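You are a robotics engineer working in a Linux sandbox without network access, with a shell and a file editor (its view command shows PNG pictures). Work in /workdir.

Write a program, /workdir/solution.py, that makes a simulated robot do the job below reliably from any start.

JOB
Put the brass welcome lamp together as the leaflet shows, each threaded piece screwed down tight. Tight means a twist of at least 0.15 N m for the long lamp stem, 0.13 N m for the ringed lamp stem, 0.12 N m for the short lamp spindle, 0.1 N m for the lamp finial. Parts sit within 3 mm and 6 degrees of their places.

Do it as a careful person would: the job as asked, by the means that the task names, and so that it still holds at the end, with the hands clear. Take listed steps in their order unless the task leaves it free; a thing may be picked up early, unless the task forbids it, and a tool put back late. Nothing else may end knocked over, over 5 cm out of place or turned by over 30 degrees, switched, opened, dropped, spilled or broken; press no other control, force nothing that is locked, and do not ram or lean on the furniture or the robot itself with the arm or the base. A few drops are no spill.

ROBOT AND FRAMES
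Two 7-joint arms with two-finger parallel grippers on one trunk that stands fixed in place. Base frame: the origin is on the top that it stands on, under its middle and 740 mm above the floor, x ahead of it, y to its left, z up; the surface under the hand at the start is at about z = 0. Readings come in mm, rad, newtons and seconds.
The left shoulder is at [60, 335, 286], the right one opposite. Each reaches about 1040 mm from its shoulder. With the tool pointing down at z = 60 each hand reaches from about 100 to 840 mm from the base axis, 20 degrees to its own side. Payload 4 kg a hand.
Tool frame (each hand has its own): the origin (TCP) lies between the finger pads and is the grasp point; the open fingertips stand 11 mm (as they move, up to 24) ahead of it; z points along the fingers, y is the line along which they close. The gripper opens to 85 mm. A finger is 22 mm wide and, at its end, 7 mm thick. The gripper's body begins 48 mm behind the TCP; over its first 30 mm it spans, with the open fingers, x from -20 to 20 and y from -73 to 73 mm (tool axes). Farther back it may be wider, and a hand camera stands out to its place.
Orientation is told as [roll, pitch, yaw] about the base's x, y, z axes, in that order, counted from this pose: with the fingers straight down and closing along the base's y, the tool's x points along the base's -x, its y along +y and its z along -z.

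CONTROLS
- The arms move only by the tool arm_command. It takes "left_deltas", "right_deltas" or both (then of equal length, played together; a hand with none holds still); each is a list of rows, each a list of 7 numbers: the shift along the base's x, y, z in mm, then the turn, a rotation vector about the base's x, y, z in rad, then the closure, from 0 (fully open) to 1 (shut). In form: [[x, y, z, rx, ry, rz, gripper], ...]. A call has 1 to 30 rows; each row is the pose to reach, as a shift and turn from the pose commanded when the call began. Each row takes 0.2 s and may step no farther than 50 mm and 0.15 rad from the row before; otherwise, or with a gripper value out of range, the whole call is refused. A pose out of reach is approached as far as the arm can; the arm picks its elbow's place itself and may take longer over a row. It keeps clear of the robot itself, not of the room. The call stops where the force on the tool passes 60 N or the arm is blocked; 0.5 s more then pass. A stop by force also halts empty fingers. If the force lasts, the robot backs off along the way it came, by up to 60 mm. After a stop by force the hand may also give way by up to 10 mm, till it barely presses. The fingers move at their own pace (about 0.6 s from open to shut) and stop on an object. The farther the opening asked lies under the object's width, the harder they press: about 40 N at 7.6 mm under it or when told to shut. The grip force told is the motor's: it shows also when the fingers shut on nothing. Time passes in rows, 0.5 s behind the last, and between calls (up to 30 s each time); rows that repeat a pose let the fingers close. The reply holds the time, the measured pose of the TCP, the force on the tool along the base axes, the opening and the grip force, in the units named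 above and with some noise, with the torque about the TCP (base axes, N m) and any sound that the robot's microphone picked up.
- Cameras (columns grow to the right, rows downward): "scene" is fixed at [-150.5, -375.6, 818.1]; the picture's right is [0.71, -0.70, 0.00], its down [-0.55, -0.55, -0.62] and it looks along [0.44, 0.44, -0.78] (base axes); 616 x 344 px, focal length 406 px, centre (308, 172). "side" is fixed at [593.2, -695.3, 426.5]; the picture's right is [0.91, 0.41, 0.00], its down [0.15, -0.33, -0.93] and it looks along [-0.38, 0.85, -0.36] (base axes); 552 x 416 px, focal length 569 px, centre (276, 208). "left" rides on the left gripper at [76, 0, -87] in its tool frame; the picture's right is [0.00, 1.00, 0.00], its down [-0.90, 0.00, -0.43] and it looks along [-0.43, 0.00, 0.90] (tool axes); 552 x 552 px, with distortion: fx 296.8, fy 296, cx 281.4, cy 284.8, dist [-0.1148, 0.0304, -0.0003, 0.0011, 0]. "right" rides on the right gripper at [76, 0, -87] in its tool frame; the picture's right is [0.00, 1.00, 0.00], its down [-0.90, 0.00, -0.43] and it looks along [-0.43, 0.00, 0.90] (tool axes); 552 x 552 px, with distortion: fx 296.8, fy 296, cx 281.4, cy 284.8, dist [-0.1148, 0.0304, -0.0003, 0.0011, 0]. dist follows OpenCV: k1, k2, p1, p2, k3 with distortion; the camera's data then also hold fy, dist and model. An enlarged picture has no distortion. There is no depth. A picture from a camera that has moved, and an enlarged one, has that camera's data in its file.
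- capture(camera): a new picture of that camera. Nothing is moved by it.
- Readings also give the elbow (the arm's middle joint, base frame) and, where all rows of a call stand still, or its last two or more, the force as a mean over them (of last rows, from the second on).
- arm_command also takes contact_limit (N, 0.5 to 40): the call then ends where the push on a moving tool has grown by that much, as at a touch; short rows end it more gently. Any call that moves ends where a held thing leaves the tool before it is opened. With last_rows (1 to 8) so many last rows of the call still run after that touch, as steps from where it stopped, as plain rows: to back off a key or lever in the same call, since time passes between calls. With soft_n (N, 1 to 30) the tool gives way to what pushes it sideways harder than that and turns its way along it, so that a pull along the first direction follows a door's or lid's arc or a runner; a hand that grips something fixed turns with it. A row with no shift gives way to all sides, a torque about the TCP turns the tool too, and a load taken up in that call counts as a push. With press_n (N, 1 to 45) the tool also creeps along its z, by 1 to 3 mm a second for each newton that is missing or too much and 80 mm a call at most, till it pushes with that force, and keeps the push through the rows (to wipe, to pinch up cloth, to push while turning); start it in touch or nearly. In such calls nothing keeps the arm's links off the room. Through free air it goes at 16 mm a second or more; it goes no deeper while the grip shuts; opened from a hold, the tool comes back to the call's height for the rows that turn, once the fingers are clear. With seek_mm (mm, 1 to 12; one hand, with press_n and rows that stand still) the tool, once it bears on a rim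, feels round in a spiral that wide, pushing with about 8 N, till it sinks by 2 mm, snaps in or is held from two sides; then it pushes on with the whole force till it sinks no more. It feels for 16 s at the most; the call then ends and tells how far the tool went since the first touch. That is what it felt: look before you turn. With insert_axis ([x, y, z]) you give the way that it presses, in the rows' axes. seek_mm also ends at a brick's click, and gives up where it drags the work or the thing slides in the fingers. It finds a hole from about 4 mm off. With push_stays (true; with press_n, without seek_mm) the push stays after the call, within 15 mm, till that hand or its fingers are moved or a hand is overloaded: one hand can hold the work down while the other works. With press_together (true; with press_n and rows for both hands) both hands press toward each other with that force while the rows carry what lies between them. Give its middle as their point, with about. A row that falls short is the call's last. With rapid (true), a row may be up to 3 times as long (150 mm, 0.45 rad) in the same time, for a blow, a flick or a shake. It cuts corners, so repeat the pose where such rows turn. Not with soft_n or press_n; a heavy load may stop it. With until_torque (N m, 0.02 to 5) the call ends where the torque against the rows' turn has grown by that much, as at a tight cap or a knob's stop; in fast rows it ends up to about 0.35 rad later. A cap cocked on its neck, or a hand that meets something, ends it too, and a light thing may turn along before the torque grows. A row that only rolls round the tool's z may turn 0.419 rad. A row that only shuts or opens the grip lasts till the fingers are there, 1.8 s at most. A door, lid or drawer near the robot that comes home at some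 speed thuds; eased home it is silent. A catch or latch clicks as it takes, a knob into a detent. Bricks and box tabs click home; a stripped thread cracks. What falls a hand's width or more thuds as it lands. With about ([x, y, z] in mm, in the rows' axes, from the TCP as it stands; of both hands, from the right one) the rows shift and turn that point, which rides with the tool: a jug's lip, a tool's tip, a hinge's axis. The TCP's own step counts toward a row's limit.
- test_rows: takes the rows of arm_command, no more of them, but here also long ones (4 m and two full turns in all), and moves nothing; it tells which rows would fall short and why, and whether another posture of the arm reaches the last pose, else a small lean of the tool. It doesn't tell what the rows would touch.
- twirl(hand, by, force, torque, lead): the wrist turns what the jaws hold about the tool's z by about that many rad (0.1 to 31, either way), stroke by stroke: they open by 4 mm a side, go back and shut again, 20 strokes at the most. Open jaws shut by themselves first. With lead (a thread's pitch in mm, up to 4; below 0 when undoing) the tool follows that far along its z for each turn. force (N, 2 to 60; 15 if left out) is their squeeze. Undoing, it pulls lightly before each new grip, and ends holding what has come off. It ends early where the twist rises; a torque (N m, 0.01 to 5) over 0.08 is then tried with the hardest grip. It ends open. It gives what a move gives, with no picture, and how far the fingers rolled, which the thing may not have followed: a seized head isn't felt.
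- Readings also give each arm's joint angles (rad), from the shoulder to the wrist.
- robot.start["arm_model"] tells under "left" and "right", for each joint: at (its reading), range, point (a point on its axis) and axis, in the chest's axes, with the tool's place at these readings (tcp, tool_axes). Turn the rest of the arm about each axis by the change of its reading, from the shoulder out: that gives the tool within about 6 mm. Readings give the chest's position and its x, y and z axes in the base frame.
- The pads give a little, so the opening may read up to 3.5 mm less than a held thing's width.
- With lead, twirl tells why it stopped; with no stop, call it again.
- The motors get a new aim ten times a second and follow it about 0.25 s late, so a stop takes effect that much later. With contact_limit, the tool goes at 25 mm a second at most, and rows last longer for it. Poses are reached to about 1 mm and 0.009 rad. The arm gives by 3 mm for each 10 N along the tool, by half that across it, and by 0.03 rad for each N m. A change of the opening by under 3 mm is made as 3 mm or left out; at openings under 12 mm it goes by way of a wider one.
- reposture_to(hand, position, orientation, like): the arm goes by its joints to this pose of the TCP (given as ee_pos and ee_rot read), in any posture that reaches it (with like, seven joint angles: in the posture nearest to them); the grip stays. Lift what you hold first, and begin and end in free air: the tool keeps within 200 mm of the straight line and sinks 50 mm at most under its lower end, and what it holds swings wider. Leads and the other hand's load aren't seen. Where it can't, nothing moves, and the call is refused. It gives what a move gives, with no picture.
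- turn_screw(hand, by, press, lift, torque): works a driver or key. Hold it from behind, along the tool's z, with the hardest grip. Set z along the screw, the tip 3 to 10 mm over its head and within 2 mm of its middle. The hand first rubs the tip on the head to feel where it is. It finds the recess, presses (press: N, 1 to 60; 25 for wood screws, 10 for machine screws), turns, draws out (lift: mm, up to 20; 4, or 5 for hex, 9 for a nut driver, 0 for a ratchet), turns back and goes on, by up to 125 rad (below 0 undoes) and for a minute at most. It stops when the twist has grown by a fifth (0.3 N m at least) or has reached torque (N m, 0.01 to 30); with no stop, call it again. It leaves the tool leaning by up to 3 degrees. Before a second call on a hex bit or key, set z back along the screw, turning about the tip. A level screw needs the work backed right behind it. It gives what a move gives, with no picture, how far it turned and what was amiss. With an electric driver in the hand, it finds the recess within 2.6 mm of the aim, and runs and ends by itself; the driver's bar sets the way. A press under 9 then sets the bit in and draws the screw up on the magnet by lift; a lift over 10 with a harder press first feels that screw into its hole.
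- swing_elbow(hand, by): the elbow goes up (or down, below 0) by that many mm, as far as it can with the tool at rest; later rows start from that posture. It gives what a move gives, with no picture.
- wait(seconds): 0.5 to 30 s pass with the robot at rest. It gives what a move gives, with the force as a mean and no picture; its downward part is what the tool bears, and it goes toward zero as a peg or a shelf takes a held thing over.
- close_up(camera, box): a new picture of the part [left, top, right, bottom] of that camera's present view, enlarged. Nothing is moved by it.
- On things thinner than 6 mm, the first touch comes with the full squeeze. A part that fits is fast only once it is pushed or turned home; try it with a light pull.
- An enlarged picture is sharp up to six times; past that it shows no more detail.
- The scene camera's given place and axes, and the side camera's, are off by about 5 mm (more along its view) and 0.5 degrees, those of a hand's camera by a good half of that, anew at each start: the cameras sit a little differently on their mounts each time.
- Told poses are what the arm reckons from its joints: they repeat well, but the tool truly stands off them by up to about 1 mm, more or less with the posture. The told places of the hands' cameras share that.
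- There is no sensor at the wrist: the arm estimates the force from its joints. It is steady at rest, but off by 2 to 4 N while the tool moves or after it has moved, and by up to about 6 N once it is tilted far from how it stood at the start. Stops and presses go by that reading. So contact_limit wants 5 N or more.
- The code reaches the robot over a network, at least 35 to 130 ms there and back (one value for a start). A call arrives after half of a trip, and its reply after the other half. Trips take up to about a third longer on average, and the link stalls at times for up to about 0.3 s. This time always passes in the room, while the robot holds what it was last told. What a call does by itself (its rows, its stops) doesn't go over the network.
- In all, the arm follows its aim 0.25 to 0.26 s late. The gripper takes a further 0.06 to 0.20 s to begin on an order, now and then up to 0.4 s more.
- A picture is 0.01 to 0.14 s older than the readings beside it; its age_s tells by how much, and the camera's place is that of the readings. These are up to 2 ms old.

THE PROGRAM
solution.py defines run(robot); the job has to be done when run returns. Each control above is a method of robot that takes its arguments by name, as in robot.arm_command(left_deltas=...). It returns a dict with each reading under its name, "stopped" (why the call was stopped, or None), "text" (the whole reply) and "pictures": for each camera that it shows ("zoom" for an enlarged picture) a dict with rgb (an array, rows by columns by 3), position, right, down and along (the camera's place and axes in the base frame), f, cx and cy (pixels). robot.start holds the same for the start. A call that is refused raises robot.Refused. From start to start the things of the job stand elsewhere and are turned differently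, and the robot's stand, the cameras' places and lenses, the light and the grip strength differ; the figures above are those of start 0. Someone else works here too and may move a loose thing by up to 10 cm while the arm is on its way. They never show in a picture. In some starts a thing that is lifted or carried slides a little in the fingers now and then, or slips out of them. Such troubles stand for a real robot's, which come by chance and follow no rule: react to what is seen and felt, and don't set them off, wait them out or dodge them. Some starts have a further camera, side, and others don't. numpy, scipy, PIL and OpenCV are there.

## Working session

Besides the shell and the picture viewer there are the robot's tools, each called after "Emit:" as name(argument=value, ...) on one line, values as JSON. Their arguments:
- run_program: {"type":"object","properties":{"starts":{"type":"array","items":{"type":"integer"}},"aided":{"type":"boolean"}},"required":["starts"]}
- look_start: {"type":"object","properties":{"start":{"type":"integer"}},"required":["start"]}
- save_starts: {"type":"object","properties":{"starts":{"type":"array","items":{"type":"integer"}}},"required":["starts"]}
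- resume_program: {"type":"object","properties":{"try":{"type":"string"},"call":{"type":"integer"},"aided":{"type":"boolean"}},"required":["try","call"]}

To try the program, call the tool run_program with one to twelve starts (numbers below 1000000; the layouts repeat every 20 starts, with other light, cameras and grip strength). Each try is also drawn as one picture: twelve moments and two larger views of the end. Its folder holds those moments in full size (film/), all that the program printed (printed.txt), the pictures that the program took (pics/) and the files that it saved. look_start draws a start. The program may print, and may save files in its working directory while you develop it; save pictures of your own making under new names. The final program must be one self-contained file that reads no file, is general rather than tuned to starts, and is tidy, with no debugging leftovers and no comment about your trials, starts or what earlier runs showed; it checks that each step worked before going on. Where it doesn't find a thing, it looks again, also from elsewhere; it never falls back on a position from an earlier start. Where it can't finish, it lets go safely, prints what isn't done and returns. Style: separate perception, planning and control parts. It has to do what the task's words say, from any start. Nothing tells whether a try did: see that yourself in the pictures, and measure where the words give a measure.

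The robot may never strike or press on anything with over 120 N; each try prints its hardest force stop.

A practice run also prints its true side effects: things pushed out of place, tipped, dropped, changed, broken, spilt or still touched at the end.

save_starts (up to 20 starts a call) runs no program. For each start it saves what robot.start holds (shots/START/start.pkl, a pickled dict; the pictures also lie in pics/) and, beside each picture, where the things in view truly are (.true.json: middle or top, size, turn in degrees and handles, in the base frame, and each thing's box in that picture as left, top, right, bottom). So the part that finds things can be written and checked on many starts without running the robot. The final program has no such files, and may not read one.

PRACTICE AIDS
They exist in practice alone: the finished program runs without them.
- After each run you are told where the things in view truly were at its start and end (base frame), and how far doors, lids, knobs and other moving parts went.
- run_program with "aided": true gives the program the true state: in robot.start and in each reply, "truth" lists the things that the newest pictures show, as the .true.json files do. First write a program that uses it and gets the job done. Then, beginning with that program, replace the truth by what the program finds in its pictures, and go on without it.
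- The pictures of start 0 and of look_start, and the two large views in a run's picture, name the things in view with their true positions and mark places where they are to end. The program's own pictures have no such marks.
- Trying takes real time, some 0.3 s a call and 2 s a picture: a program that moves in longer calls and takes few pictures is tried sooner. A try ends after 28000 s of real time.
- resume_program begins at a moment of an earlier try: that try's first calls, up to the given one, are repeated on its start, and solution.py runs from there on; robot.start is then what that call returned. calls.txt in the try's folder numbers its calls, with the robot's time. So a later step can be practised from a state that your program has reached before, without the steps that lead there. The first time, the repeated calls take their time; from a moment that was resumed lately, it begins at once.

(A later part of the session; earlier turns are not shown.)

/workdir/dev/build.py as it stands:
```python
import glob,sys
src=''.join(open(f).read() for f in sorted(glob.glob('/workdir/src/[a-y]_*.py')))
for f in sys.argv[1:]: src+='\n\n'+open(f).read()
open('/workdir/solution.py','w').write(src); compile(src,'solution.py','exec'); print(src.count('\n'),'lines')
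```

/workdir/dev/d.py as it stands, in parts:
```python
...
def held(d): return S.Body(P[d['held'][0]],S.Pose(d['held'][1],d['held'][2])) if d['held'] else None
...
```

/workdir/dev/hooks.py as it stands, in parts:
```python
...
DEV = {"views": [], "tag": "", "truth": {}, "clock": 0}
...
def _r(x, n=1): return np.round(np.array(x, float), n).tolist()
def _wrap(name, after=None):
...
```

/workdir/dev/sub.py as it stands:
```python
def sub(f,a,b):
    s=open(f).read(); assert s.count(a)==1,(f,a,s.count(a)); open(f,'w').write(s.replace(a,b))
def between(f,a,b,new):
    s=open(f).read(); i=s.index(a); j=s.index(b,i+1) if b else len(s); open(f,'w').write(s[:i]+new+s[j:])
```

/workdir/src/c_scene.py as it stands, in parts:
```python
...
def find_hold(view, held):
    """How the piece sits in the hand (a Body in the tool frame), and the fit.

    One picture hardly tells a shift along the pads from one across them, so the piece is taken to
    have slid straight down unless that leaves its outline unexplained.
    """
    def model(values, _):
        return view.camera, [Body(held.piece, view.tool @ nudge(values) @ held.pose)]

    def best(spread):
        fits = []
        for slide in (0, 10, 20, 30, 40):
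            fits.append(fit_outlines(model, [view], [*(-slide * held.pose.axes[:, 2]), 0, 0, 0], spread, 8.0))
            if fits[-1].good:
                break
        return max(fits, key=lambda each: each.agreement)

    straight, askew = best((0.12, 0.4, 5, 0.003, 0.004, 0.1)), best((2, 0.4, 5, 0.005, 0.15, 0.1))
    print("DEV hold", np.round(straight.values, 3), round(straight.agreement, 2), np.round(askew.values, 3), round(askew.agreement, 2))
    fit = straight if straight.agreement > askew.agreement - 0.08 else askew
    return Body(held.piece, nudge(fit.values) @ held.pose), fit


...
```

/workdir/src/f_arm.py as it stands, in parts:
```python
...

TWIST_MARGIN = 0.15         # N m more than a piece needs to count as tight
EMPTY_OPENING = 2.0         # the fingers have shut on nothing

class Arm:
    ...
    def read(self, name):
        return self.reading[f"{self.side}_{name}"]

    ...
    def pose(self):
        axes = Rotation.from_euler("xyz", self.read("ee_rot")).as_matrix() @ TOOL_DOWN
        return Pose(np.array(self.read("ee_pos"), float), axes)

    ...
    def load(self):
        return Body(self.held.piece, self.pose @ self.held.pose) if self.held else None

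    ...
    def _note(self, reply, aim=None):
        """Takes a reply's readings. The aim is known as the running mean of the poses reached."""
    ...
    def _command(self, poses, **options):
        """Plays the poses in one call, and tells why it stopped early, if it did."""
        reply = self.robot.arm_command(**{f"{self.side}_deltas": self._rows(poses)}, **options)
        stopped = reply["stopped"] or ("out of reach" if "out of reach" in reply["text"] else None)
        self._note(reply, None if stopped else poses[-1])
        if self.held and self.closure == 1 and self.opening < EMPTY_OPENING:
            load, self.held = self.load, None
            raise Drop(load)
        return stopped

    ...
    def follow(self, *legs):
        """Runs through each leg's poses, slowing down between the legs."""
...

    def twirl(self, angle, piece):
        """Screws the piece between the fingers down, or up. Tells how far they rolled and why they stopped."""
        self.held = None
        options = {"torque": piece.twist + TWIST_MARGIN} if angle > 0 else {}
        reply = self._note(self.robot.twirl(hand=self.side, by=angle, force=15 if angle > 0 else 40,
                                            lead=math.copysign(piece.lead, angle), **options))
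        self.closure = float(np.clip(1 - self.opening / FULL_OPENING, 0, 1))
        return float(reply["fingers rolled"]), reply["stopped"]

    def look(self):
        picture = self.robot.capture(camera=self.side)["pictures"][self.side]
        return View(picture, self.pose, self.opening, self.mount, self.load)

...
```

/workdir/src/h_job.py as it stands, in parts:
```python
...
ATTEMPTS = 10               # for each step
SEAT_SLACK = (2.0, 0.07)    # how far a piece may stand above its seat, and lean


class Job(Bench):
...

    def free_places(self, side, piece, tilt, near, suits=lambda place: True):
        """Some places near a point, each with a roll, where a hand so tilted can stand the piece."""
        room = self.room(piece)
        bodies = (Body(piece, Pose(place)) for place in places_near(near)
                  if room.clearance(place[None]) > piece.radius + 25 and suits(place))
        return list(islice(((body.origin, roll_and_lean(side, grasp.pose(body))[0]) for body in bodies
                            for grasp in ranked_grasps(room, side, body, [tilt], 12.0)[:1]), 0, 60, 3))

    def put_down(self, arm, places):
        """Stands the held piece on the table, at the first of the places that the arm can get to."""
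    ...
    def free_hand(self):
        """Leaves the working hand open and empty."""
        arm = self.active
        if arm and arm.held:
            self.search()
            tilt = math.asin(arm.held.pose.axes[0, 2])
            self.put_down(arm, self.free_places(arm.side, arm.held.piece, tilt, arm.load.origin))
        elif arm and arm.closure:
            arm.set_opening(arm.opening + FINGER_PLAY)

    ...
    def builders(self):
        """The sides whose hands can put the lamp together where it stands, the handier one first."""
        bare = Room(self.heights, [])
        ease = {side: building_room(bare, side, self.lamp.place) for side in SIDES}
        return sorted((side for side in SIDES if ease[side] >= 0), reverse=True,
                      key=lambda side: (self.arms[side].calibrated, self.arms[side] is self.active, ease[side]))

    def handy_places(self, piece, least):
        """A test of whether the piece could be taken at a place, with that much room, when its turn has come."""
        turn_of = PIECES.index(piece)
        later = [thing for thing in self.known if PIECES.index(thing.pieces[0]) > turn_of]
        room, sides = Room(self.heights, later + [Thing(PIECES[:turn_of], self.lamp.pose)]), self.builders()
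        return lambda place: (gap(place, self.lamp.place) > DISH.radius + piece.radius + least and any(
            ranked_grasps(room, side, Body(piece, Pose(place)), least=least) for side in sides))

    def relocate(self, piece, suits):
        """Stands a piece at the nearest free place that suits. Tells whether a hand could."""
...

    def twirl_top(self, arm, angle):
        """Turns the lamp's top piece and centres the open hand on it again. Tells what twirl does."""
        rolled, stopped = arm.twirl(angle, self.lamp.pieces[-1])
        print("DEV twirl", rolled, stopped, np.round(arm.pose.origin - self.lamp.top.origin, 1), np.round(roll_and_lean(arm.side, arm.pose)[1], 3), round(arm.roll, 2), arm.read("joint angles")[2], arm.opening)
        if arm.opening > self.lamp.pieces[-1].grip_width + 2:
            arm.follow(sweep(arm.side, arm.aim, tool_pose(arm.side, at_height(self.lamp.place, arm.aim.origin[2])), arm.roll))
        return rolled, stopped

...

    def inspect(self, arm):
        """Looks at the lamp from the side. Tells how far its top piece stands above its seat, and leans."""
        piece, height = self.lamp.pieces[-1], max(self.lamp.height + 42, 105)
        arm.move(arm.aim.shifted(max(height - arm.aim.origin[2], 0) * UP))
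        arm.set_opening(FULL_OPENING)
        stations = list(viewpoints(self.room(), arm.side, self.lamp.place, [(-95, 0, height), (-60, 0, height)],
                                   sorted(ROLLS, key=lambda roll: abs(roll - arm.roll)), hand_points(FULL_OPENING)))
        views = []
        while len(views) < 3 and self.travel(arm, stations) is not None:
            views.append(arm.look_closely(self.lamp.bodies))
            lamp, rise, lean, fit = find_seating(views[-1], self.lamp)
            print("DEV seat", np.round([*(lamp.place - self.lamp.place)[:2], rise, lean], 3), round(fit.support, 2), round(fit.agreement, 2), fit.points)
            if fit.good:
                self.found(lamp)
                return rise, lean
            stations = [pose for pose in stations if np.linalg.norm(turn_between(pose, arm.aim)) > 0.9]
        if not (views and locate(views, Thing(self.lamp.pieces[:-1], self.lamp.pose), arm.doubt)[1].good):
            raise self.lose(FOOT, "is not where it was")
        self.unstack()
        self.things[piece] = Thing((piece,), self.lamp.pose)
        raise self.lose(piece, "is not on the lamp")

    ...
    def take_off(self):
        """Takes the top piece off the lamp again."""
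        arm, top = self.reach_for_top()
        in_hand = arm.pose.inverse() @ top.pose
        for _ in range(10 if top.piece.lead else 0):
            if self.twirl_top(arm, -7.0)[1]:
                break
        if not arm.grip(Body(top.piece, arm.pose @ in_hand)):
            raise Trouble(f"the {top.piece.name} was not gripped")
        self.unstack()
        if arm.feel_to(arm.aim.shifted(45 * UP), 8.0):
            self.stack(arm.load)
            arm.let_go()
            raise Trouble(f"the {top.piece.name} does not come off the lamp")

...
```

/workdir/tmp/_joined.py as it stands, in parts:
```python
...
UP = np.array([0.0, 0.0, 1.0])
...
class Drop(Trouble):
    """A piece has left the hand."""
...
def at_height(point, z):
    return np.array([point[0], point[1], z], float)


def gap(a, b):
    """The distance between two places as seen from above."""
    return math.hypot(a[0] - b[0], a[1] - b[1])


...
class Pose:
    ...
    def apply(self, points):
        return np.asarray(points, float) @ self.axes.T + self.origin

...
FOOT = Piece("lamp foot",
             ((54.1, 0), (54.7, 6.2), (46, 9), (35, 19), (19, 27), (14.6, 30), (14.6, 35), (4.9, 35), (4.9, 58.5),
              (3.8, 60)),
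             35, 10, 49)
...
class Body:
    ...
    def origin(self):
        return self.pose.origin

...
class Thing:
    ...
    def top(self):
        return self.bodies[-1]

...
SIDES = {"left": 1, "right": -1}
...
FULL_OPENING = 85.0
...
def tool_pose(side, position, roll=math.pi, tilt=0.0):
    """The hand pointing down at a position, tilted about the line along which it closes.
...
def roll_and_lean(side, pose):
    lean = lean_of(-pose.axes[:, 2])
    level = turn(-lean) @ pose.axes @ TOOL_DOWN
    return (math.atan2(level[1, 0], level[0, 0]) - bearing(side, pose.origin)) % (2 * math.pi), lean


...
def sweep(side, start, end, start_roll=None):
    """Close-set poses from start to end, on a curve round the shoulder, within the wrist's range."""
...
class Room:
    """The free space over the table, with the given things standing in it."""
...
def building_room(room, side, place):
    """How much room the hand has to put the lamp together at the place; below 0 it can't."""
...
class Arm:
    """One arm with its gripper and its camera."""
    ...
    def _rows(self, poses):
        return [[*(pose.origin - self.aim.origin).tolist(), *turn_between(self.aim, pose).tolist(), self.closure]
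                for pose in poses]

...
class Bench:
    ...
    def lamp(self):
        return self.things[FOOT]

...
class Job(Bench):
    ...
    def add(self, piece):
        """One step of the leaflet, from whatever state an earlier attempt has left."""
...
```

```bash
cd /workdir && python3 - <<'EOF'
import sys; sys.path.insert(0,'dev')
from sub import *
sub('src/c_scene.py','''    straight, askew = best((0.12, 0.4, 5, 0.003, 0.004, 0.1)), best((2, 0.4, 5, 0.005, 0.15, 0.1))
''','''    straight, askew = best((0.2, 0.4, 5, 0.003, 0.004, 0.1)), best((2, 0.4, 5, 0.005, 0.15, 0.1))
''')
sub('src/c_scene.py','''straight.agreement > askew.agreement - 0.08 else askew''','''straight.good and straight.agreement > askew.agreement - 0.2 else askew''')
sub('src/f_arm.py','''TWIST_MARGIN = 0.15         # N m more than a piece needs to count as tight
''','')
sub('src/f_arm.py','''        if self.held and self.closure == 1 and self.opening < EMPTY_OPENING:''','''        if self.held and (self.opening < EMPTY_OPENING or "left the tool" in (stopped or "")):''')
between('src/f_arm.py','    def twirl(self','    def look(self)','''    def twirl(self, angle, lead, torque):
        """Screws what is between the fingers down, or up. Tells how far they rolled and why they stopped."""
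        self.held = None
        reply = self._note(self.robot.twirl(hand=self.side, by=angle, force=15 if angle > 0 else 40,
                                            torque=torque, lead=math.copysign(lead, angle)))
        self.closure = float(np.clip(1 - self.opening / FULL_OPENING, 0, 1))
        return abs(reply["fingers rolled"]), reply["stopped"] or ""

''')
sub('src/h_job.py','''SEAT_SLACK = (2.0, 0.07)    # how far a piece may stand above its seat, and lean
''','''SEAT_SLACK = (2.0, 0.07)    # how far a piece may stand above its seat, and lean
TWIST_MARGINS = (0.15,) * 9 + (0.12, 0.1, 0.08, 0.06, 0.06, 0.06)      # N m; less once the fingers keep slipping
''')
between('src/h_job.py','    def twirl_top(','    def inspect(','''    def twirl_top(self, arm, angle, margin):
        """Turns the lamp's top piece and centres the open hand on it again. Tells what twirl does."""
        piece = self.lamp.pieces[-1]
        rolled, stopped = arm.twirl(angle, piece.lead, piece.twist + margin)
        print("DEV twirl", rolled, stopped or None, np.round(arm.pose.origin - self.lamp.top.origin, 1), np.round(roll_and_lean(arm.side, arm.pose)[1], 3), round(arm.roll, 2), arm.read("joint angles")[2], arm.opening)
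        if arm.opening > piece.grip_width + 2:
            centred = tool_pose(arm.side, at_height(self.lamp.place, arm.aim.origin[2]))
            arm.follow(sweep(arm.side, arm.aim, centred, arm.roll))
        return rolled, stopped

    def tighten(self, arm):
        """Screws the top piece down. Tells whether it then bears the torque anew without turning on."""
        stopped = ""
        for margin in TWIST_MARGINS:
            rolled, stopped = self.twirl_top(arm, 2.0 if stopped else 7.0, margin)
            if "torque" in stopped and rolled < 0.1:
                return True
            if stopped and "twist" not in stopped:
                break
        return False

''')
sub('src/h_job.py','''            if self.twirl_top(arm, -7.0)[1]:''','''            if self.twirl_top(arm, -7.0, 0.4)[1]:''')
sub('src/h_job.py','''            tilt = math.asin(arm.held.pose.axes[0, 2])
            self.put_down(arm, self.free_places(arm.side, arm.held.piece, tilt, arm.load.origin))
''','''            piece, tilt = arm.held.piece, math.asin(arm.held.pose.axes[0, 2])
            self.put_down(arm, [place for suits in (self.handy_places(piece, 15.0), lambda _: True)
                                for place in self.free_places(arm.side, piece, tilt, arm.load.origin, suits)])
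''')
sub('src/h_job.py','''near, suits=lambda place: True):''','''near, suits):''')
sub('src/h_job.py','''        """A test of whether the piece could be taken at a place, with that much room, when its turn has come."""
''','''        """A test of whether a hand has that much room for the piece at a place, when its turn has come."""
        if piece is FOOT:
            bare = Room(self.heights, [])
            return lambda place: max(building_room(bare, side, place) for side in SIDES) >= least
''')
sub('src/h_job.py','''            bare = Room(self.heights, [])
            self.relocate(FOOT, lambda place: max(building_room(bare, side, place) for side in SIDES) > 15)
''','''            self.relocate(FOOT, self.handy_places(FOOT, 15.0))
''')
EOF
python3 dev/build.py dev/hooks.py; grep -n "twirl\|arm_command" runs/016_start12/calls.txt | awk -F: '{print $2}' | grep -n twirl | head -30 | tr '\n' ';'
```

```text
1681 lines
51:118 150.7 s twirl;54:121 183.6 s twirl;57:124 221.3 s twirl;59:126 236.9 s twirl;116:236 391.6 s twirl;118:238 426.8 s twirl;120:240 458.4 s twirl;122:242 473.2 s twirl;160:298 577.7 s twirl;162:300 612.4 s twirl;164:302 647.0 s twirl;166:304 681.3 s twirl;168:306 715.6 s twirl;170:308 751.1 s twirl;172:310 768.1 s twirl;174:312 779.4 s twirl;176:314 825.7 s twirl;178:316 842.2 s twirl;216:372 941.3 s twirl;218:374 975.9 s twirl;220:376 1010.5 s twirl;222:378 1045.2 s twirl;224:380 1079.5 s twirl;226:382 1098.4 s twirl;228:384 1116.1 s twirl;
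```

```bash
cd /workdir && cat > dev/drops.py <<'EOF'
# ---- development: opens the fingers at a random moment of each piece's first carry
import random
_cmd, _grip = Arm._command, Arm.grip
DEV["dropped"] = set()
def _fgrip(self, body):
    ok = _grip(self, body)
    DEV["fuse"] = None
    if ok and "fetch" in DEV["tag"] and "relocate" not in DEV["tag"] and body.piece not in DEV["dropped"]:
        DEV["dropped"].add(body.piece)
        DEV["fuse"] = random.Random(int(body.origin[0] * 1000)).randint(6, 38)
    return ok
def _fcommand(self, poses, **options):
    if self.held and self.closure == 1 and DEV.get("fuse") is not None and not options:
        n = DEV["fuse"]
        if n < len(poses):
            DEV["fuse"] = None
            rows = self._rows((poses + [poses[-1]] * 3)[:min(n + 3, 30)])
            for r in rows[n:]: r[6] = 1 - (self.held.piece.grip_width + 8) / 85
            key = f"{self.side}_deltas"
            self._note(self.robot.arm_command(**{key: rows}))
            self._note(self.robot.arm_command(**{key: [[0, 0, 0, 0, 0, 0, 1]] * 3}))
            load, self.held = self.load, None
            print("FORCED DROP", load.piece.name, _r(load.origin, 0), "lamp gap", round(gap(load.origin, DEV["job"].lamp.place)))
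            DEV["fell"] = load.piece
            raise Drop(load)
        DEV["fuse"] -= len(poses)
    return _cmd(self, poses, **options)
Arm._command, Arm.grip = _fcommand, _fgrip
def _told(s, o, *a):
    piece = DEV.pop("fell", None)
    if piece:
        t = DEV["truth"].get(piece.name, {})
        mine = s.things.get(piece)
        return f"FELL {piece.name} truth {t.get('centre')} {t.get('size')} mine " + ("MISSING" if piece in s.missing else "ON LAMP" if mine is None else f"{_r(mine.top.pose.apply(piece.height / 2 * UP))} axis {_r(mine.pose.axes[:, 2], 2)}")
_wrap("search", _told)
for _n in ("fetch", "relocate"): _wrap(_n)
EOF
python3 dev/build.py dev/hooks.py dev/drops.py; python3 -c "
import json;print(json.load(open('/workdir/shots/0/pics/000_scene.true.json'))[0] if 1 else 0)" 2>&1 | cut -c1-600; ls shots/0 shots/0/pics | head -20
```

```text
1719 lines
Traceback (most recent call last):
  File "<string>", line 2, in <module>
    import json;print(json.load(open('/workdir/shots/0/pics/000_scene.true.json'))[0] if 1 else 0)
                      ~~~~~~~~~~~~~~~~~~~~~~~~~~~~~~~~~~~~~~~~~~~~~~~~~~~~~~~~~~~~^^^
KeyError: 0
shots/0:
pics
start.pkl

shots/0/pics:
000_left.json
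000_left.png
000_left.true.json
000_right.json
000_right.png
000_right.true.json
000_scene.json
000_scene.png
000_scene.true.json
000_side.json
000_side.png
000_side.true.json
```

Emit:
run_program(starts=[20,21,22,23,24,25,26,27,28,29], aided=true)

```text
start 20: the program ran to its end; ended at 1431 s after 839 calls; force stops 0; side effects: wl bowl was dropped, not set down; wl bud was dropped, not set down; wl collar was dropped, not set down; picture: runs/017_start20/film.png
truly, at the start (base frame, mm): lamp foot middle [289.0, 28.0, 30.0], turned 164.0 degrees; lamp drip dish middle [445.0, 75.0, 8.0], turned 93.0 degrees; wide lamp collar middle [332.0, -117.0, 6.0], turned -136.0 degrees; lamp oil bowl middle [170.0, -216.0, 12.0], turned 108.0 degrees; small lamp collar middle [160.0, -34.0, 6.0], turned -141.0 degrees; long lamp stem middle [484.0, -119.0, 40.0], turned 27.0 degrees; ringed lamp stem middle [406.0, 307.0, 40.0], turned 130.0 degrees; short lamp spindle middle [236.0, 265.0, 25.0], turned 50.0 degrees; lamp finial middle [181.0, 132.0, 24.0], turned 91.0 degrees; lamp leaflet middle [647.0, 52.0, 133.0], turned -92.0 degrees; bell push module middle [360.0, -390.0, 17.0], turned -90.0 degrees; switch module middle [270.0, -390.0, 17.0], turned -90.0 degrees
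truly, at the end (base frame, mm): lamp foot middle [289.0, 28.0, 30.0], turned 159.0 degrees; lamp drip dish middle [289.0, 28.0, 43.0], turned 68.0 degrees; wide lamp collar middle [290.0, 28.0, 116.0], turned 40.0 degrees; lamp oil bowl middle [287.0, 32.0, 181.0], turned -149.0 degrees; small lamp collar middle [289.0, 28.0, 227.0], turned -128.0 degrees; long lamp stem middle [289.0, 28.0, 91.0], turned 49.0 degrees; ringed lamp stem middle [289.0, 28.0, 162.0], turned 51.0 degrees; short lamp spindle middle [289.0, 28.0, 217.0], turned 11.0 degrees; lamp finial middle [218.0, 46.0, 23.0], turned 87.0 degrees; switch module middle [270.0, -390.0, 17.0], turned -90.0 degrees; switch module middle [270.0, -460.0, 17.0], turned -90.0 degrees; bell push module middle [360.0, -390.0, 17.0], turned -90.0 degrees; pilot light module middle [360.0, -460.0, 16.0], turned -90.0 degrees; switch module middle [270.0, -530.0, 17.0], turned -90.0 degrees; fuse holder module middle [360.0, -530.0, 18.0], turned -90.0 degrees; cover frame middle [455.0, -460.0, 4.0], turned -90.0 degrees
---------------------------------------------------------------------------------------------------------------------------------------------------------------------------------------------------------------------------------------------------------------------------------------------------------------------------------------------------------------------------------------------------------------------------------------------------------------------------------------------------------------------------------------------------------------------------------------------------------------------------------------------------------------------------------------------------------------------------------------------------------------------------------------------------------------------------------------------------------------------------------------------------------------------------------------------------------------------------------------------------------------------------------------------------------------------------------------------------------------------------------------------------------------------------------------------------------------------------------------------------------------------------------------------------------------------------------------------------------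-------------------------------------------------------------------------------------------------------------------------------------------------------------------------------------------------------------------------------------------------------------------------------------------------------------------------------------------------------------------------------------------------------------------------------------------------------------------------------------------------------------------------------------------------------------------------------------------------------------------------------------------------------------------------------------------------------------------------------------------------------------------------------------------------------------------------------------------------------------------------------------------------------------------------------------------------------------------------------------------------------------------------------------------------------------------------------------------------------------------------------------------------------------------------------------------------------------
END 1430.7 small lamp collar

start 21: the program ran to its end; ended at 863 s after 666 calls; force stops 0; side effects: none; picture: runs/017_start21/film.png
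truly, at the start (base frame, mm): lamp foot middle [259.0, 182.0, 30.0], turned 30.0 degrees; lamp drip dish middle [226.0, 362.0, 8.0], turned -52.0 degrees; wide lamp collar middle [336.0, -13.0, 6.0], turned 101.0 degrees; lamp oil bowl middle [282.0, -186.0, 12.0], turned -59.0 degrees; small lamp collar middle [393.0, 185.0, 6.0], turned 62.0 degrees; long lamp stem middle [430.0, -156.0, 40.0], turned -144.0 degrees; ringed lamp stem middle [377.0, 255.0, 40.0], turned 31.0 degrees; short lamp spindle middle [417.0, 12.0, 25.0], turned -106.0 degrees; lamp finial middle [471.0, 281.0, 24.0], turned 34.0 degrees; lamp leaflet middle [647.0, 47.0, 133.0], turned -86.0 degrees; bell push module middle [360.0, -290.0, 17.0], turned -90.0 degrees
truly, at the end (base frame, mm): lamp foot middle [259.0, 186.0, 30.0], turned 20.0 degrees; lamp drip dish middle [259.0, 186.0, 43.0], turned -106.0 degrees; wide lamp collar middle [223.0, 167.0, 49.0], turned 102.0 degrees; lamp oil bowl middle [282.0, -186.0, 12.0], turned -59.0 degrees; small lamp collar middle [393.0, 185.0, 6.0], turned 62.0 degrees; long lamp stem middle [259.0, 186.0, 91.0], turned -145.0 degrees; ringed lamp stem middle [377.0, 255.0, 40.0], turned 31.0 degrees; short lamp spindle middle [417.0, 12.0, 25.0], turned -106.0 degrees; lamp finial middle [471.0, 281.0, 24.0], turned 34.0 degrees; switch module middle [270.0, -430.0, 17.0], turned -90.0 degrees; switch module middle [270.0, -360.0, 17.0], turned -90.0 degrees; fuse holder module middle [360.0, -430.0, 18.0], turned -90.0 degrees; pilot light module middle [360.0, -360.0, 16.0], turned -90.0 degrees; switch module middle [270.0, -290.0, 17.0], turned -90.0 degrees; bell push module middle [360.0, -290.0, 17.0], turned -90.0 degrees;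 switchboard box middle [350.0, -595.0, 20.0], turned -90.0 degrees
----------------------------------------------------------------------------------------------------------------------------------------------------------------------------------------------------------------------------------------------------------------------------------------------------------------------------------------------------------------------------------------------------------------------------------------------------------------------------------------------------------------------------------------------------------------------------------------------------------------------------------------------------------------------------------------------------------------------------------------------------------------------------------------------------------------------------------------------------------------------------------------------------------------------------------------------------------------------------------------------------------------------------------------------------------------------------------------------------------------------------------------------------------------------------------------------------------------------------------------------------------------------------------------------------------------------------------------------------------------------------------------------------------------------------------------------------------------------------------------------------------------------------------------------------------------------------------------------------------------------------------------------------------------------------------------------------------------------------------------------------------------------------------------------------------------------------------------------------------------------------------------------------------------------------------------------------------------------------------------------------------------------------------------------------------------------------------------------------------------------------------------------------------------------------------------------------------------------------------------------------------------------------------------------------------------------------------------------------------------------------------------------------------------------------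----------------------------------------------------------------------------------------------------------------------------------------------
END 863.2 long lamp stem

start 22: the program ran to its end; ended at 2247 s after 2009 calls; force stops 0; side effects: none; picture: runs/017_start22/film.png
truly, at the start (base frame, mm): lamp foot middle [295.0, -69.0, 30.0], turned -91.0 degrees; lamp drip dish middle [340.0, 97.0, 8.0], turned -148.0 degrees; wide lamp collar middle [131.0, -87.0, 6.0], turned -50.0 degrees; lamp oil bowl middle [237.0, -261.0, 12.0], turned -127.0 degrees; small lamp collar middle [307.0, 350.0, 6.0], turned -134.0 degrees; long lamp stem middle [85.0, 41.0, 40.0], turned 144.0 degrees; ringed lamp stem middle [257.0, 231.0, 40.0], turned -92.0 degrees; short lamp spindle middle [226.0, 181.0, 25.0], turned 154.0 degrees; lamp finial middle [391.0, -102.0, 24.0], turned 50.0 degrees; lamp leaflet middle [552.0, 50.0, 133.0], turned -87.0 degrees; bell push module middle [260.0, -390.0, 17.0], turned -90.0 degrees; cover frame middle [355.0, -460.0, 4.0], turned -90.0 degrees; pilot light module middle [260.0, -460.0, 16.0], turned -90.0 degrees; switch module middle [170.0, -390.0, 17.0], turned -90.0 degrees
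truly, at the end (base frame, mm): lamp foot middle [295.0, -69.0, 30.0], turned -92.0 degrees; lamp drip dish middle [295.0, -70.0, 43.0], turned -167.0 degrees; wide lamp collar middle [295.0, -70.0, 116.0], turned -35.0 degrees; lamp oil bowl middle [234.0, -239.0, 12.0], turned -112.0 degrees; small lamp collar middle [319.0, 361.0, 6.0], turned 61.0 degrees; long lamp stem middle [295.0, -69.0, 91.0], turned 83.0 degrees; ringed lamp stem middle [266.0, -65.0, 78.0], turned -118.0 degrees; short lamp spindle middle [226.0, 181.0, 25.0], turned 154.0 degrees; lamp finial middle [399.0, -139.0, 24.0], turned 35.0 degrees; bell push module middle [260.0, -390.0, 17.0], turned -90.0 degrees; pilot light module middle [260.0, -460.0, 16.0], turned -90.0 degrees; switch module middle [170.0, -390.0, 17.0], turned -90.0 degrees; switch module middle [170.0, -460.0, 17.0], turned -90.0 degrees; fuse holder module middle [260.0, -530.0, 18.0], turned -90.0 degrees; cover frame middle [355.0, -460.0, 4.0], turned -90.0 degrees; switch module middle [170.0, -530.0, 17.0], turned -90.0 degrees
-----------------------------------------------------------------------------------------------------------------------------------------------------------------------------------------------------------------------------------------------------------------------------------------------------------------------------------------------------------------------------------------------------------------------------------------------------------------------------------------------------------------------------------------------------------------------------------------------------------------------------------------------------------------------------------------------------------------------------------------------------------------------------------------------------------------------------------------------------------------------------------------------------------------------------------------------------------------------------------------------------------------------------------------------------------------------------------------------------------------------------------------------------------------------------------------------------------------------------------------------------------------------------------------------------------------------------------------------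------------------------------------------------------------------------------------------------------------------------------------------------------------------------------------------------------------------------------------------------------------------------------------------------------------------------------------------------------------------------------------------------------------------------------------------------------------------------------------------------------------------------------------------------------------------------------------------------------------------------------------------------------------------------------------------------------------------------------------------------------------------------------------------------------------------------------------------------------------------------------------------------------------------------------------------------------------------------------------------------------------------------------------------------------------------------------------------------------------------------------------------------------------------------------------------------------------------------
END 2246.9 wide lamp collar

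start 23: the program ran to its end; ended at 769 s after 630 calls; force stops 0; side effects: none; picture: runs/017_start23/film.png
truly, at the start (base frame, mm): lamp foot middle [269.0, -48.0, 30.0], turned 47.0 degrees; lamp drip dish middle [159.0, 153.0, 8.0], turned 134.0 degrees; wide lamp collar middle [400.0, -85.0, 6.0], turned -32.0 degrees; lamp oil bowl middle [399.0, -361.0, 12.0], turned 101.0 degrees; small lamp collar middle [457.0, 107.0, 6.0], turned -59.0 degrees; long lamp stem middle [438.0, -210.0, 40.0], turned -23.0 degrees; ringed lamp stem middle [410.0, 25.0, 40.0], turned 117.0 degrees; short lamp spindle middle [496.0, -1.0, 25.0], turned 83.0 degrees; lamp finial middle [472.0, -70.0, 24.0], turned -93.0 degrees; lamp leaflet middle [654.0, -92.0, 133.0], turned -91.0 degrees; bell push module middle [360.0, -490.0, 17.0], turned -90.0 degrees; switch module middle [270.0, -490.0, 17.0], turned -90.0 degrees; cover frame middle [455.0, -560.0, 4.0], turned -90.0 degrees; pilot light module middle [360.0, -560.0, 16.0], turned -90.0 degrees
truly, at the end (base frame, mm): lamp foot middle [176.0, -10.0, 30.0], turned 47.0 degrees; lamp drip dish middle [175.0, -10.0, 44.0], turned 149.0 degrees; wide lamp collar middle [400.0, -85.0, 6.0], turned -32.0 degrees; lamp oil bowl middle [399.0, -361.0, 12.0], turned 101.0 degrees; small lamp collar middle [457.0, 107.0, 6.0], turned -59.0 degrees; long lamp stem middle [195.0, -37.0, 76.0], turned 15.0 degrees; ringed lamp stem middle [410.0, 25.0, 40.0], turned 117.0 degrees; short lamp spindle middle [496.0, -1.0, 25.0], turned 83.0 degrees; lamp finial middle [472.0, -70.0, 24.0], turned -93.0 degrees; switch module middle [270.0, -490.0, 17.0], turned -90.0 degrees; bell push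 module middle [360.0, -490.0, 17.0], turned -90.0 degrees; switch module middle [270.0, -560.0, 17.0], turned -90.0 degrees; pilot light module middle [360.0, -560.0, 16.0], turned -90.0 degrees; switch module middle [270.0, -630.0, 17.0], turned -90.0 degrees
--------------------------------------------------------------------------------------------------------------------------------------------------------------------------------------------------------------------------------------------------------------------------------------------------------------------------------------------------------------------------------------------------------------------------------------------------------------------------------------------------------------------------------------------------------------------------------------------------------------------------------------------------------------------------------------------------------------------------------------------------------------------------------------------------------------------------------------------------------------------------------------------------------------------------------------------------------------------------------------------------------------------------------------------------------------------------------------------------------------------------------------------------------------------------------------------------------------------------------------------------------------------------------------------------------------------------------------------------------------------------------------------------------------------------------------------------------------------------------------------------------------------------------------------------------------------------------------------------------------------------------------------------------------------------------------------------------------------------------------------------------------------------------------------------------------------------------------------------------------------------------------------------------------------------------------------------------------------------------------------------------------------------------------------------------------------------------------------------------------------------------------------------------------------------------------------------------------------------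------------------------------------------------------------------------------------------------------------------------------------------------------------------------------------------------------------------------------------------------------------------------------------------------------------------------------------------------
END 769.0 lamp drip dish

start 24: the program ran to its end; ended at 1410 s after 669 calls; force stops 0; side effects: none; picture: runs/017_start24/film.png
truly, at the start (base frame, mm): lamp foot middle [219.0, 105.0, 30.0], turned 52.0 degrees; lamp drip dish middle [262.0, 372.0, 8.0], turned 43.0 degrees; wide lamp collar middle [286.0, -176.0, 6.0], turned -59.0 degrees; lamp oil bowl middle [451.0, -15.0, 12.0], turned 87.0 degrees; small lamp collar middle [407.0, 358.0, 6.0], turned 99.0 degrees; long lamp stem middle [419.0, -163.0, 40.0], turned -76.0 degrees; ringed lamp stem middle [492.0, 284.0, 40.0], turned -62.0 degrees; short lamp spindle middle [208.0, 250.0, 25.0], turned -147.0 degrees; lamp finial middle [371.0, 92.0, 24.0], turned 109.0 degrees; lamp leaflet middle [665.0, 110.0, 133.0], turned -90.0 degrees; bell push module middle [360.0, -340.0, 17.0], turned -90.0 degrees
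truly, at the end (base frame, mm): lamp foot middle [219.0, 106.0, 30.0], turned 50.0 degrees; lamp drip dish middle [219.0, 106.0, 43.0], turned -30.0 degrees; wide lamp collar middle [218.0, 106.0, 116.0], turned -21.0 degrees; lamp oil bowl middle [223.0, 108.0, 181.0], turned 115.0 degrees; small lamp collar middle [219.0, 106.0, 227.0], turned -49.0 degrees; long lamp stem middle [219.0, 106.0, 91.0], turned -71.0 degrees; ringed lamp stem middle [219.0, 106.0, 162.0], turned 171.0 degrees; short lamp spindle middle [219.0, 106.0, 217.0], turned 179.0 degrees; lamp finial middle [219.0, 106.0, 256.0], turned 83.0 degrees; switch module middle [270.0, -410.0, 17.0], turned -90.0 degrees; switch module middle [270.0, -340.0, 17.0], turned -90.0 degrees; pilot light module middle [360.0, -410.0, 16.0], turned -90.0 degrees; switch module middle [270.0, -480.0, 17.0], turned -90.0 degrees; bell push module middle [360.0, -340.0, 17.0], turned -90.0 degrees; fuse holder module middle [360.0, -480.0, 18.0], turned -90.0 degrees; cover frame middle [455.0, -410.0, 4.0], turned -90.0 degrees
---------------------------------------------------------------------------------------------------------------------------------------------------------------------------------------------------------------------------------------------------------------------------------------------------------------------------------------------------------------------------------------------------------------------------------------------------------------------------------------------------------------------------------------------------------------------------------------------------------------------------------------------------------------------------------------------------------------------------------------------------------------------------------------------------------------------------------------------------------------------------------------------------------------------------------------------------------------------------------------------------------------------------------------------------------------------------------------------------------------------------------------------------------------------------------------------------------------------------------------------------------------------------------------------------------------------------------------------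-------------------------------------------------------------------------------------------------------------------------------------------------------------------------------------------------------------------------------------------------------------------------------------------------------------------------------------------------------------------------------------------------------------------------------------------------------------------------------------------------------------------------------------------------------------------------------------------------------------------------------------------------------------------------------------------------------------------------------------------------------------------------------------------------------------------------------------------------------------------------------------------------------------------------------------------------------------------------------------------------------------------------------------------------------------------------------------------------------------------------------------------------------------------------------------------------------------------------------
END 1409.9 lamp finial

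start 25: the program ran to its end; ended at 395 s after 355 calls; force stops 0; side effects: none; picture: runs/017_start25/film.png
truly, at the start (base frame, mm): lamp foot middle [331.0, 178.0, 30.0], turned 116.0 degrees; lamp drip dish middle [145.0, 78.0, 8.0], turned 104.0 degrees; wide lamp collar middle [148.0, -114.0, 6.0], turned -148.0 degrees; lamp oil bowl middle [433.0, -127.0, 12.0], turned -87.0 degrees; small lamp collar middle [460.0, 172.0, 6.0], turned 84.0 degrees; long lamp stem middle [401.0, 54.0, 40.0], turned 80.0 degrees; ringed lamp stem middle [472.0, 85.0, 40.0], turned 159.0 degrees; short lamp spindle middle [354.0, 351.0, 25.0], turned -156.0 degrees; lamp finial middle [281.0, 39.0, 24.0], turned -103.0 degrees; bell push module middle [360.0, -290.0, 17.0], turned -90.0 degrees; lamp leaflet middle [658.0, 177.0, 133.0], turned -87.0 degrees; switch module middle [270.0, -290.0, 17.0], turned -90.0 degrees; cover frame middle [455.0, -360.0, 4.0], turned -90.0 degrees; pilot light module middle [360.0, -360.0, 16.0], turned -90.0 degrees; switch module middle [270.0, -360.0, 17.0], turned -90.0 degrees
truly, at the end (base frame, mm): lamp foot middle [331.0, 178.0, 30.0], turned 116.0 degrees; lamp drip dish middle [254.0, 187.0, 18.0], turned 92.0 degrees; wide lamp collar middle [148.0, -114.0, 6.0], turned -148.0 degrees; lamp oil bowl middle [433.0, -127.0, 12.0], turned -87.0 degrees; small lamp collar middle [460.0, 172.0, 6.0], turned 84.0 degrees; long lamp stem middle [401.0, 54.0, 40.0], turned 80.0 degrees; ringed lamp stem middle [472.0, 85.0, 40.0], turned 159.0 degrees; short lamp spindle middle [354.0, 351.0, 25.0], turned -156.0 degrees; lamp finial middle [281.0, 39.0, 24.0], turned -103.0 degrees; switch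 module middle [270.0, -430.0, 17.0], turned -90.0 degrees; switch module middle [270.0, -360.0, 17.0], turned -90.0 degrees; fuse holder module middle [360.0, -430.0, 18.0], turned -90.0 degrees; pilot light module middle [360.0, -360.0, 16.0], turned -90.0 degrees; switch module middle [270.0, -290.0, 17.0], turned -90.0 degrees; bell push module middle [360.0, -290.0, 17.0], turned -90.0 degrees; switchboard box middle [350.0, -595.0, 20.0], turned -90.0 degrees
----------------------------------------------------------------------------------------------------------------------------------------------------------------------------------------------------------------------------------------------------------------------------------------------------------------------------------------------------------------------------------------------------------------------------------------------------------------------------------------------------------------------------------------------------------------------------------------------------------------------------------------------------------------------------------------------------------------------------------------------------------------------------------------------------------------------------------------------------------------------------------------------------------------------------------------------------------------------------------------------------------------------------------------------------------------------------------------------------------------------------------------------------------------------------------------------------------------------------------------------------------------------------------------------------------------------------------------------------------------------------------------------------------------------------------------------------------------------------------------------------------------------------------------------------------------------------------------------------------------------------------------------------------------------------------------------------------------------------------------------------------------------------------------------------------------------------------------------------------------------------------------------------------------------------------------------------------------------------------------------------------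---------------------------------------------------------------------------------------------------------------------------------------------------------------------------------------------------------------------------------------------------------------------------------------------------------------------------------------------------------------------------------------------------------------------------------------------------------------------------------------------------------------------------------------------------------------------
END 395.3 lamp foot

start 26: the program ran to its end; ended at 410 s after 313 calls; force stops 0; side effects: none; picture: runs/017_start26/film.png
truly, at the start (base frame, mm): lamp foot middle [250.0, -18.0, 30.0], turned 84.0 degrees; lamp drip dish middle [262.0, 159.0, 8.0], turned -40.0 degrees; wide lamp collar middle [474.0, -9.0, 6.0], turned 97.0 degrees; lamp oil bowl middle [259.0, -197.0, 12.0], turned 92.0 degrees; small lamp collar middle [366.0, 42.0, 6.0], turned -5.0 degrees; long lamp stem middle [102.0, -3.0, 40.0], turned -150.0 degrees; ringed lamp stem middle [467.0, -123.0, 40.0], turned 67.0 degrees; short lamp spindle middle [420.0, 286.0, 25.0], turned 83.0 degrees; lamp finial middle [360.0, -73.0, 24.0], turned 71.0 degrees; bell push module middle [360.0, -390.0, 17.0], turned -90.0 degrees; lamp leaflet middle [650.0, -1.0, 133.0], turned -91.0 degrees; cover frame middle [455.0, -460.0, 4.0], turned -90.0 degrees; pilot light module middle [360.0, -460.0, 16.0], turned -90.0 degrees; switch module middle [270.0, -390.0, 17.0], turned -90.0 degrees; switch module middle [270.0, -460.0, 17.0], turned -90.0 degrees; fuse holder module middle [360.0, -530.0, 18.0], turned -90.0 degrees
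truly, at the end (base frame, mm): lamp foot middle [250.0, -18.0, 30.0], turned 84.0 degrees; lamp drip dish middle [250.0, -18.0, 43.0], turned -59.0 degrees; wide lamp collar middle [474.0, -9.0, 6.0], turned 97.0 degrees; lamp oil bowl middle [259.0, -197.0, 12.0], turned 92.0 degrees; small lamp collar middle [366.0, 42.0, 6.0], turned -5.0 degrees; long lamp stem middle [124.0, 40.0, 15.0], turned 170.0 degrees; ringed lamp stem middle [467.0, -123.0, 40.0], turned 67.0 degrees; short lamp spindle middle [420.0, 286.0, 25.0], turned 83.0 degrees; lamp finial middle [360.0, -73.0, 24.0], turned 71.0 degrees; switch module middle [270.0, -390.0, 17.0], turned -90.0 degrees; switch module middle [270.0, -460.0, 17.0], turned -90.0 degrees; bell push module middle [360.0, -390.0, 17.0], turned -90.0 degrees; pilot light module middle [360.0, -460.0, 16.0], turned -90.0 degrees; switch module middle [270.0, -530.0, 17.0], turned -90.0 degrees; fuse holder module middle [360.0, -530.0, 18.0], turned -90.0 degrees; cover frame middle [455.0, -460.0, 4.0], turned -90.0 degrees
-----------------------------------------------------------------------------------------------------------------------------------------------------------------------------------------------------------------------------------------------------------------------------------------------------------------------------------------------------------------------------------------------------------------------------------------------------------------------------------------------------------------------------------------------------------------------------------------------------------------------------------------------------------------------------------------------------------------------------------------------------------------------------------------------------------------------------------------------------------------------------------------------------------------------------------------------------------------------------------------------------------------------------------------------------------------------------------------------------------------------------------------------------------------------------------------------------------------------------------------------------------------------------------------------------------------------------------------------------------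---------------------------------------------------------------------------------------------------------------------------------------------------------------------------------------------------------------------------------------------------------------------------------------------------------------------------------------------------------------------------------------------------------------------------------------------------------------------------------------------------------------------------------------------------------------------------------------------------------------------------------------------------------------------------------------------------------------------------------------------------------------------------------------------------------------------------------------------------------------------------------------------------------------------------------------------------------------------------------------------------------------------------------------------------------------------------------------------------------------------------------------------------------------------------------------------------------------
END 409.9 lamp drip dish

start 27: the program ran to its end; ended at 1228 s after 548 calls; force stops 0; side effects: none; picture: runs/017_start27/film.png
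truly, at the start (base frame, mm): lamp foot middle [335.0, -144.0, 30.0], turned -103.0 degrees; lamp drip dish middle [185.0, 93.0, 8.0], turned -7.0 degrees; wide lamp collar middle [237.0, -273.0, 6.0], turned 173.0 degrees; lamp oil bowl middle [360.0, -325.0, 12.0], turned -173.0 degrees; small lamp collar middle [389.0, 9.0, 6.0], turned -108.0 degrees; long lamp stem middle [223.0, -50.0, 40.0], turned 30.0 degrees; ringed lamp stem middle [318.0, 100.0, 40.0], turned -25.0 degrees; short lamp spindle middle [329.0, -26.0, 25.0], turned 136.0 degrees; lamp finial middle [413.0, 181.0, 24.0], turned -89.0 degrees; lamp leaflet middle [597.0, -78.0, 133.0], turned -94.0 degrees; bell push module middle [310.0, -440.0, 17.0], turned -90.0 degrees; cover frame middle [405.0, -510.0, 4.0], turned -90.0 degrees; pilot light module middle [310.0, -510.0, 16.0], turned -90.0 degrees; switch module middle [220.0, -440.0, 17.0], turned -90.0 degrees
truly, at the end (base frame, mm): lamp foot middle [335.0, -144.0, 30.0], turned -103.0 degrees; lamp drip dish middle [334.0, -144.0, 43.0], turned -50.0 degrees; wide lamp collar middle [335.0, -144.0, 116.0], turned -131.0 degrees; lamp oil bowl middle [332.0, -140.0, 181.0], turned -139.0 degrees; small lamp collar middle [335.0, -144.0, 227.0], turned -124.0 degrees; long lamp stem middle [335.0, -144.0, 91.0], turned -15.0 degrees; ringed lamp stem middle [335.0, -144.0, 162.0], turned -63.0 degrees; short lamp spindle middle [335.0, -144.0, 217.0], turned 143.0 degrees; lamp finial middle [335.0, -144.0, 256.0], turned -164.0 degrees; bell push module middle [310.0, -440.0, 17.0], turned -90.0 degrees; switch module middle [220.0, -440.0, 17.0], turned -90.0 degrees; pilot light module middle [310.0, -510.0, 16.0],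 turned -90.0 degrees; switch module middle [220.0, -510.0, 17.0], turned -90.0 degrees; fuse holder module middle [310.0, -580.0, 18.0], turned -90.0 degrees; cover frame middle [405.0, -510.0, 4.0], turned -90.0 degrees; switch module middle [220.0, -580.0, 17.0], turned -90.0 degrees
------------------------------------------------------------------------------------------------------------------------------------------------------------------------------------------------------------------------------------------------------------------------------------------------------------------------------------------------------------------------------------------------------------------------------------------------------------------------------------------------------------------------------------------------------------------------------------------------------------------------------------------------------------------------------------------------------------------------------------------------------------------------------------------------------------------------------------------------------------------------------------------------------------------------------------------------------------------------------------------------------------------------------------------------------------------------------------------------------------------------------------------------------------------------------------------------------------------------------------------------------------------------------------------------------------------------------------------------------------------------------------------------------------------------------------------------------------------------------------------------------------------------------------------------------------------------------------------------------------------------------------------------------------------------------------------------------------------------------------------------------------------------------------------------------------------------------------------------------------------------------------------------------------------------------------------------------------------------------------------------------------------------------------------------------------------------------------------------------------------------------------------------------------------------------------------------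----------------------------------------------------------------------------------------------------------------------------------------------------------------------------------------------------------------------------------------------------------------------------------------------------------------------------------------------------------------------------
END 1227.9 lamp finial

start 28: the program ran to its end; ended at 411 s after 409 calls; force stops 0; side effects: none; picture: runs/017_start28/film.png
truly, at the start (base frame, mm): lamp foot middle [215.0, -82.0, 30.0], turned -92.0 degrees; lamp drip dish middle [231.0, 170.0, 8.0], turned 123.0 degrees; wide lamp collar middle [154.0, -193.0, 6.0], turned 105.0 degrees; lamp oil bowl middle [300.0, -234.0, 12.0], turned 132.0 degrees; small lamp collar middle [391.0, -61.0, 6.0], turned 104.0 degrees; long lamp stem middle [80.0, -99.0, 40.0], turned -144.0 degrees; ringed lamp stem middle [228.0, 23.0, 40.0], turned -149.0 degrees; short lamp spindle middle [277.0, 34.0, 25.0], turned 90.0 degrees; lamp finial middle [352.0, -10.0, 24.0], turned 97.0 degrees; lamp leaflet middle [536.0, -91.0, 133.0], turned -89.0 degrees; bell push module middle [260.0, -490.0, 17.0], turned -90.0 degrees; cover frame middle [355.0, -560.0, 4.0], turned -90.0 degrees; pilot light module middle [260.0, -560.0, 16.0], turned -90.0 degrees; switch module middle [170.0, -490.0, 17.0], turned -90.0 degrees
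truly, at the end (base frame, mm): lamp foot middle [215.0, -82.0, 30.0], turned -92.0 degrees; lamp drip dish middle [216.0, -81.0, 43.0], turned 123.0 degrees; wide lamp collar middle [154.0, -193.0, 6.0], turned 104.0 degrees; lamp oil bowl middle [300.0, -234.0, 12.0], turned 132.0 degrees; small lamp collar middle [391.0, -61.0, 6.0], turned 104.0 degrees; long lamp stem middle [162.0, -132.0, 15.0], turned 52.0 degrees; ringed lamp stem middle [228.0, 23.0, 40.0], turned -149.0 degrees; short lamp spindle middle [277.0, 34.0, 25.0], turned 90.0 degrees; lamp finial middle [352.0, -10.0, 24.0], turned 97.0 degrees; bell push module middle [260.0, -490.0, 17.0], turned -90.0 degrees; switch module middle [170.0, -490.0, 17.0], turned -90.0 degrees; pilot light module middle [260.0, -560.0, 16.0], turned -90.0 degrees; switch module middle [170.0, -560.0, 17.0], turned -90.0 degrees; cover frame middle [355.0, -560.0, 4.0], turned -90.0 degrees; fuse holder module middle [260.0, -630.0, 18.0], turned -90.0 degrees
----------------------------------------------------------------------------------------------------------------------------------------------------------------------------------------------------------------------------------------------------------------------------------------------------------------------------------------------------------------------------------------------------------------------------------------------------------------------------------------------------------------------------------------------------------------------------------------------------------------------------------------------------------------------------------------------------------------------------------------------------------------------------------------------------------------------------------------------------------------------------------------------------------------------------------------------------------------------------------------------------------------------------------------------------------------------------------------------------------------------------------------------------------------------------------------------------------------------------------------------------------------------------------------------------------------------------------------------------------------------------------------------------------------------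----------------------------------------------------------------------------------------------------------------------------------------------------------------------------------------------------------------------------------------------------------------------------------------------------------------------------------------------------------------------------------------------------------------------------------------------------------------------------------------------------------------------------------------------------------------------------------------------------------------------------------------------------------------------------------------------------------------------------------------------------------------------------------------------------------------------------------------------------------------------------------------------------------------------------------------------------------------------------------------------------------------------------------------------------------------------------------------------------------------------------------------------------
END 411.4 lamp drip dish

start 29: the program ran to its end; ended at 825 s after 571 calls; force stops 0; side effects: none; picture: runs/017_start29/film.png
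truly, at the start (base frame, mm): lamp foot middle [322.0, 63.0, 30.0], turned -159.0 degrees; lamp drip dish middle [260.0, 358.0, 8.0], turned 53.0 degrees; wide lamp collar middle [255.0, -111.0, 6.0], turned -98.0 degrees; lamp oil bowl middle [422.0, -104.0, 12.0], turned 23.0 degrees; small lamp collar middle [469.0, 225.0, 6.0], turned -128.0 degrees; long lamp stem middle [511.0, 20.0, 40.0], turned -3.0 degrees; ringed lamp stem middle [378.0, 244.0, 40.0], turned 19.0 degrees; short lamp spindle middle [457.0, 368.0, 25.0], turned 177.0 degrees; lamp finial middle [454.0, 23.0, 24.0], turned -103.0 degrees; lamp leaflet middle [657.0, -14.0, 133.0], turned -88.0 degrees; bell push module middle [360.0, -340.0, 17.0], turned -90.0 degrees; switch module middle [270.0, -340.0, 17.0], turned -90.0 degrees; cover frame middle [455.0, -410.0, 4.0], turned -90.0 degrees; pilot light module middle [360.0, -410.0, 16.0], turned -90.0 degrees; switch module middle [270.0, -410.0, 17.0], turned -90.0 degrees
truly, at the end (base frame, mm): lamp foot middle [372.0, 127.0, 30.0], turned -162.0 degrees; lamp drip dish middle [372.0, 127.0, 43.0], turned 8.0 degrees; wide lamp collar middle [372.0, 127.0, 116.0], turned 41.0 degrees; lamp oil bowl middle [422.0, -104.0, 12.0], turned 23.0 degrees; small lamp collar middle [470.0, 225.0, 6.0], turned -125.0 degrees; long lamp stem middle [372.0, 127.0, 91.0], turned 128.0 degrees; ringed lamp stem middle [344.0, 284.0, 13.0], turned 40.0 degrees; short lamp spindle middle [457.0, 368.0, 25.0], turned 177.0 degrees; lamp finial middle [454.0, 23.0, 24.0], turned -103.0 degrees; switch module middle [270.0, -410.0, 17.0], turned -90.0 degrees; switch module middle [270.0, -340.0, 17.0], turned -90.0 degrees; pilot light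 module middle [360.0, -410.0, 16.0], turned -90.0 degrees; switch module middle [270.0, -480.0, 17.0], turned -90.0 degrees; bell push module middle [360.0, -340.0, 17.0], turned -90.0 degrees; fuse holder module middle [360.0, -480.0, 18.0], turned -90.0 degrees; cover frame middle [455.0, -410.0, 4.0], turned -90.0 degrees
--------------------------------------------------------------------------------------------------------------------------------------------------------------------------------------------------------------------------------------------------------------------------------------------------------------------------------------------------------------------------------------------------------------------------------------------------------------------------------------------------------------------------------------------------------------------------------------------------------------------------------------------------------------------------------------------------------------------------------------------------------------------------------------------------------------------------------------------------------------------------------------------------------------------------------------------------------------------------------------------------------------------------------------------------------------------------------------------------------------------------------------------------------------------------------------------------------------------------------------------------------------------------------------------------------------------------------------------------------------------------------------------------------------------------------------------------------------------------------------------------------------------------------------------------------------------------------------------------------------------------------------------------------------------------------------------------------------------------------------------------------------------------------------------------------------------------------------------------------------------------------------------------------------------------------------------------------------------------------------------------------------------------------------------------------------------------------------------------------------------------------------------------------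----------------------------------------------------------------------------------------------------------------------------------------------------------------------------------------------------------------------------------------------------------------------------------------------------------------------------------------------------------------------------------------------------------------
END 825.3 wide lamp collar
```

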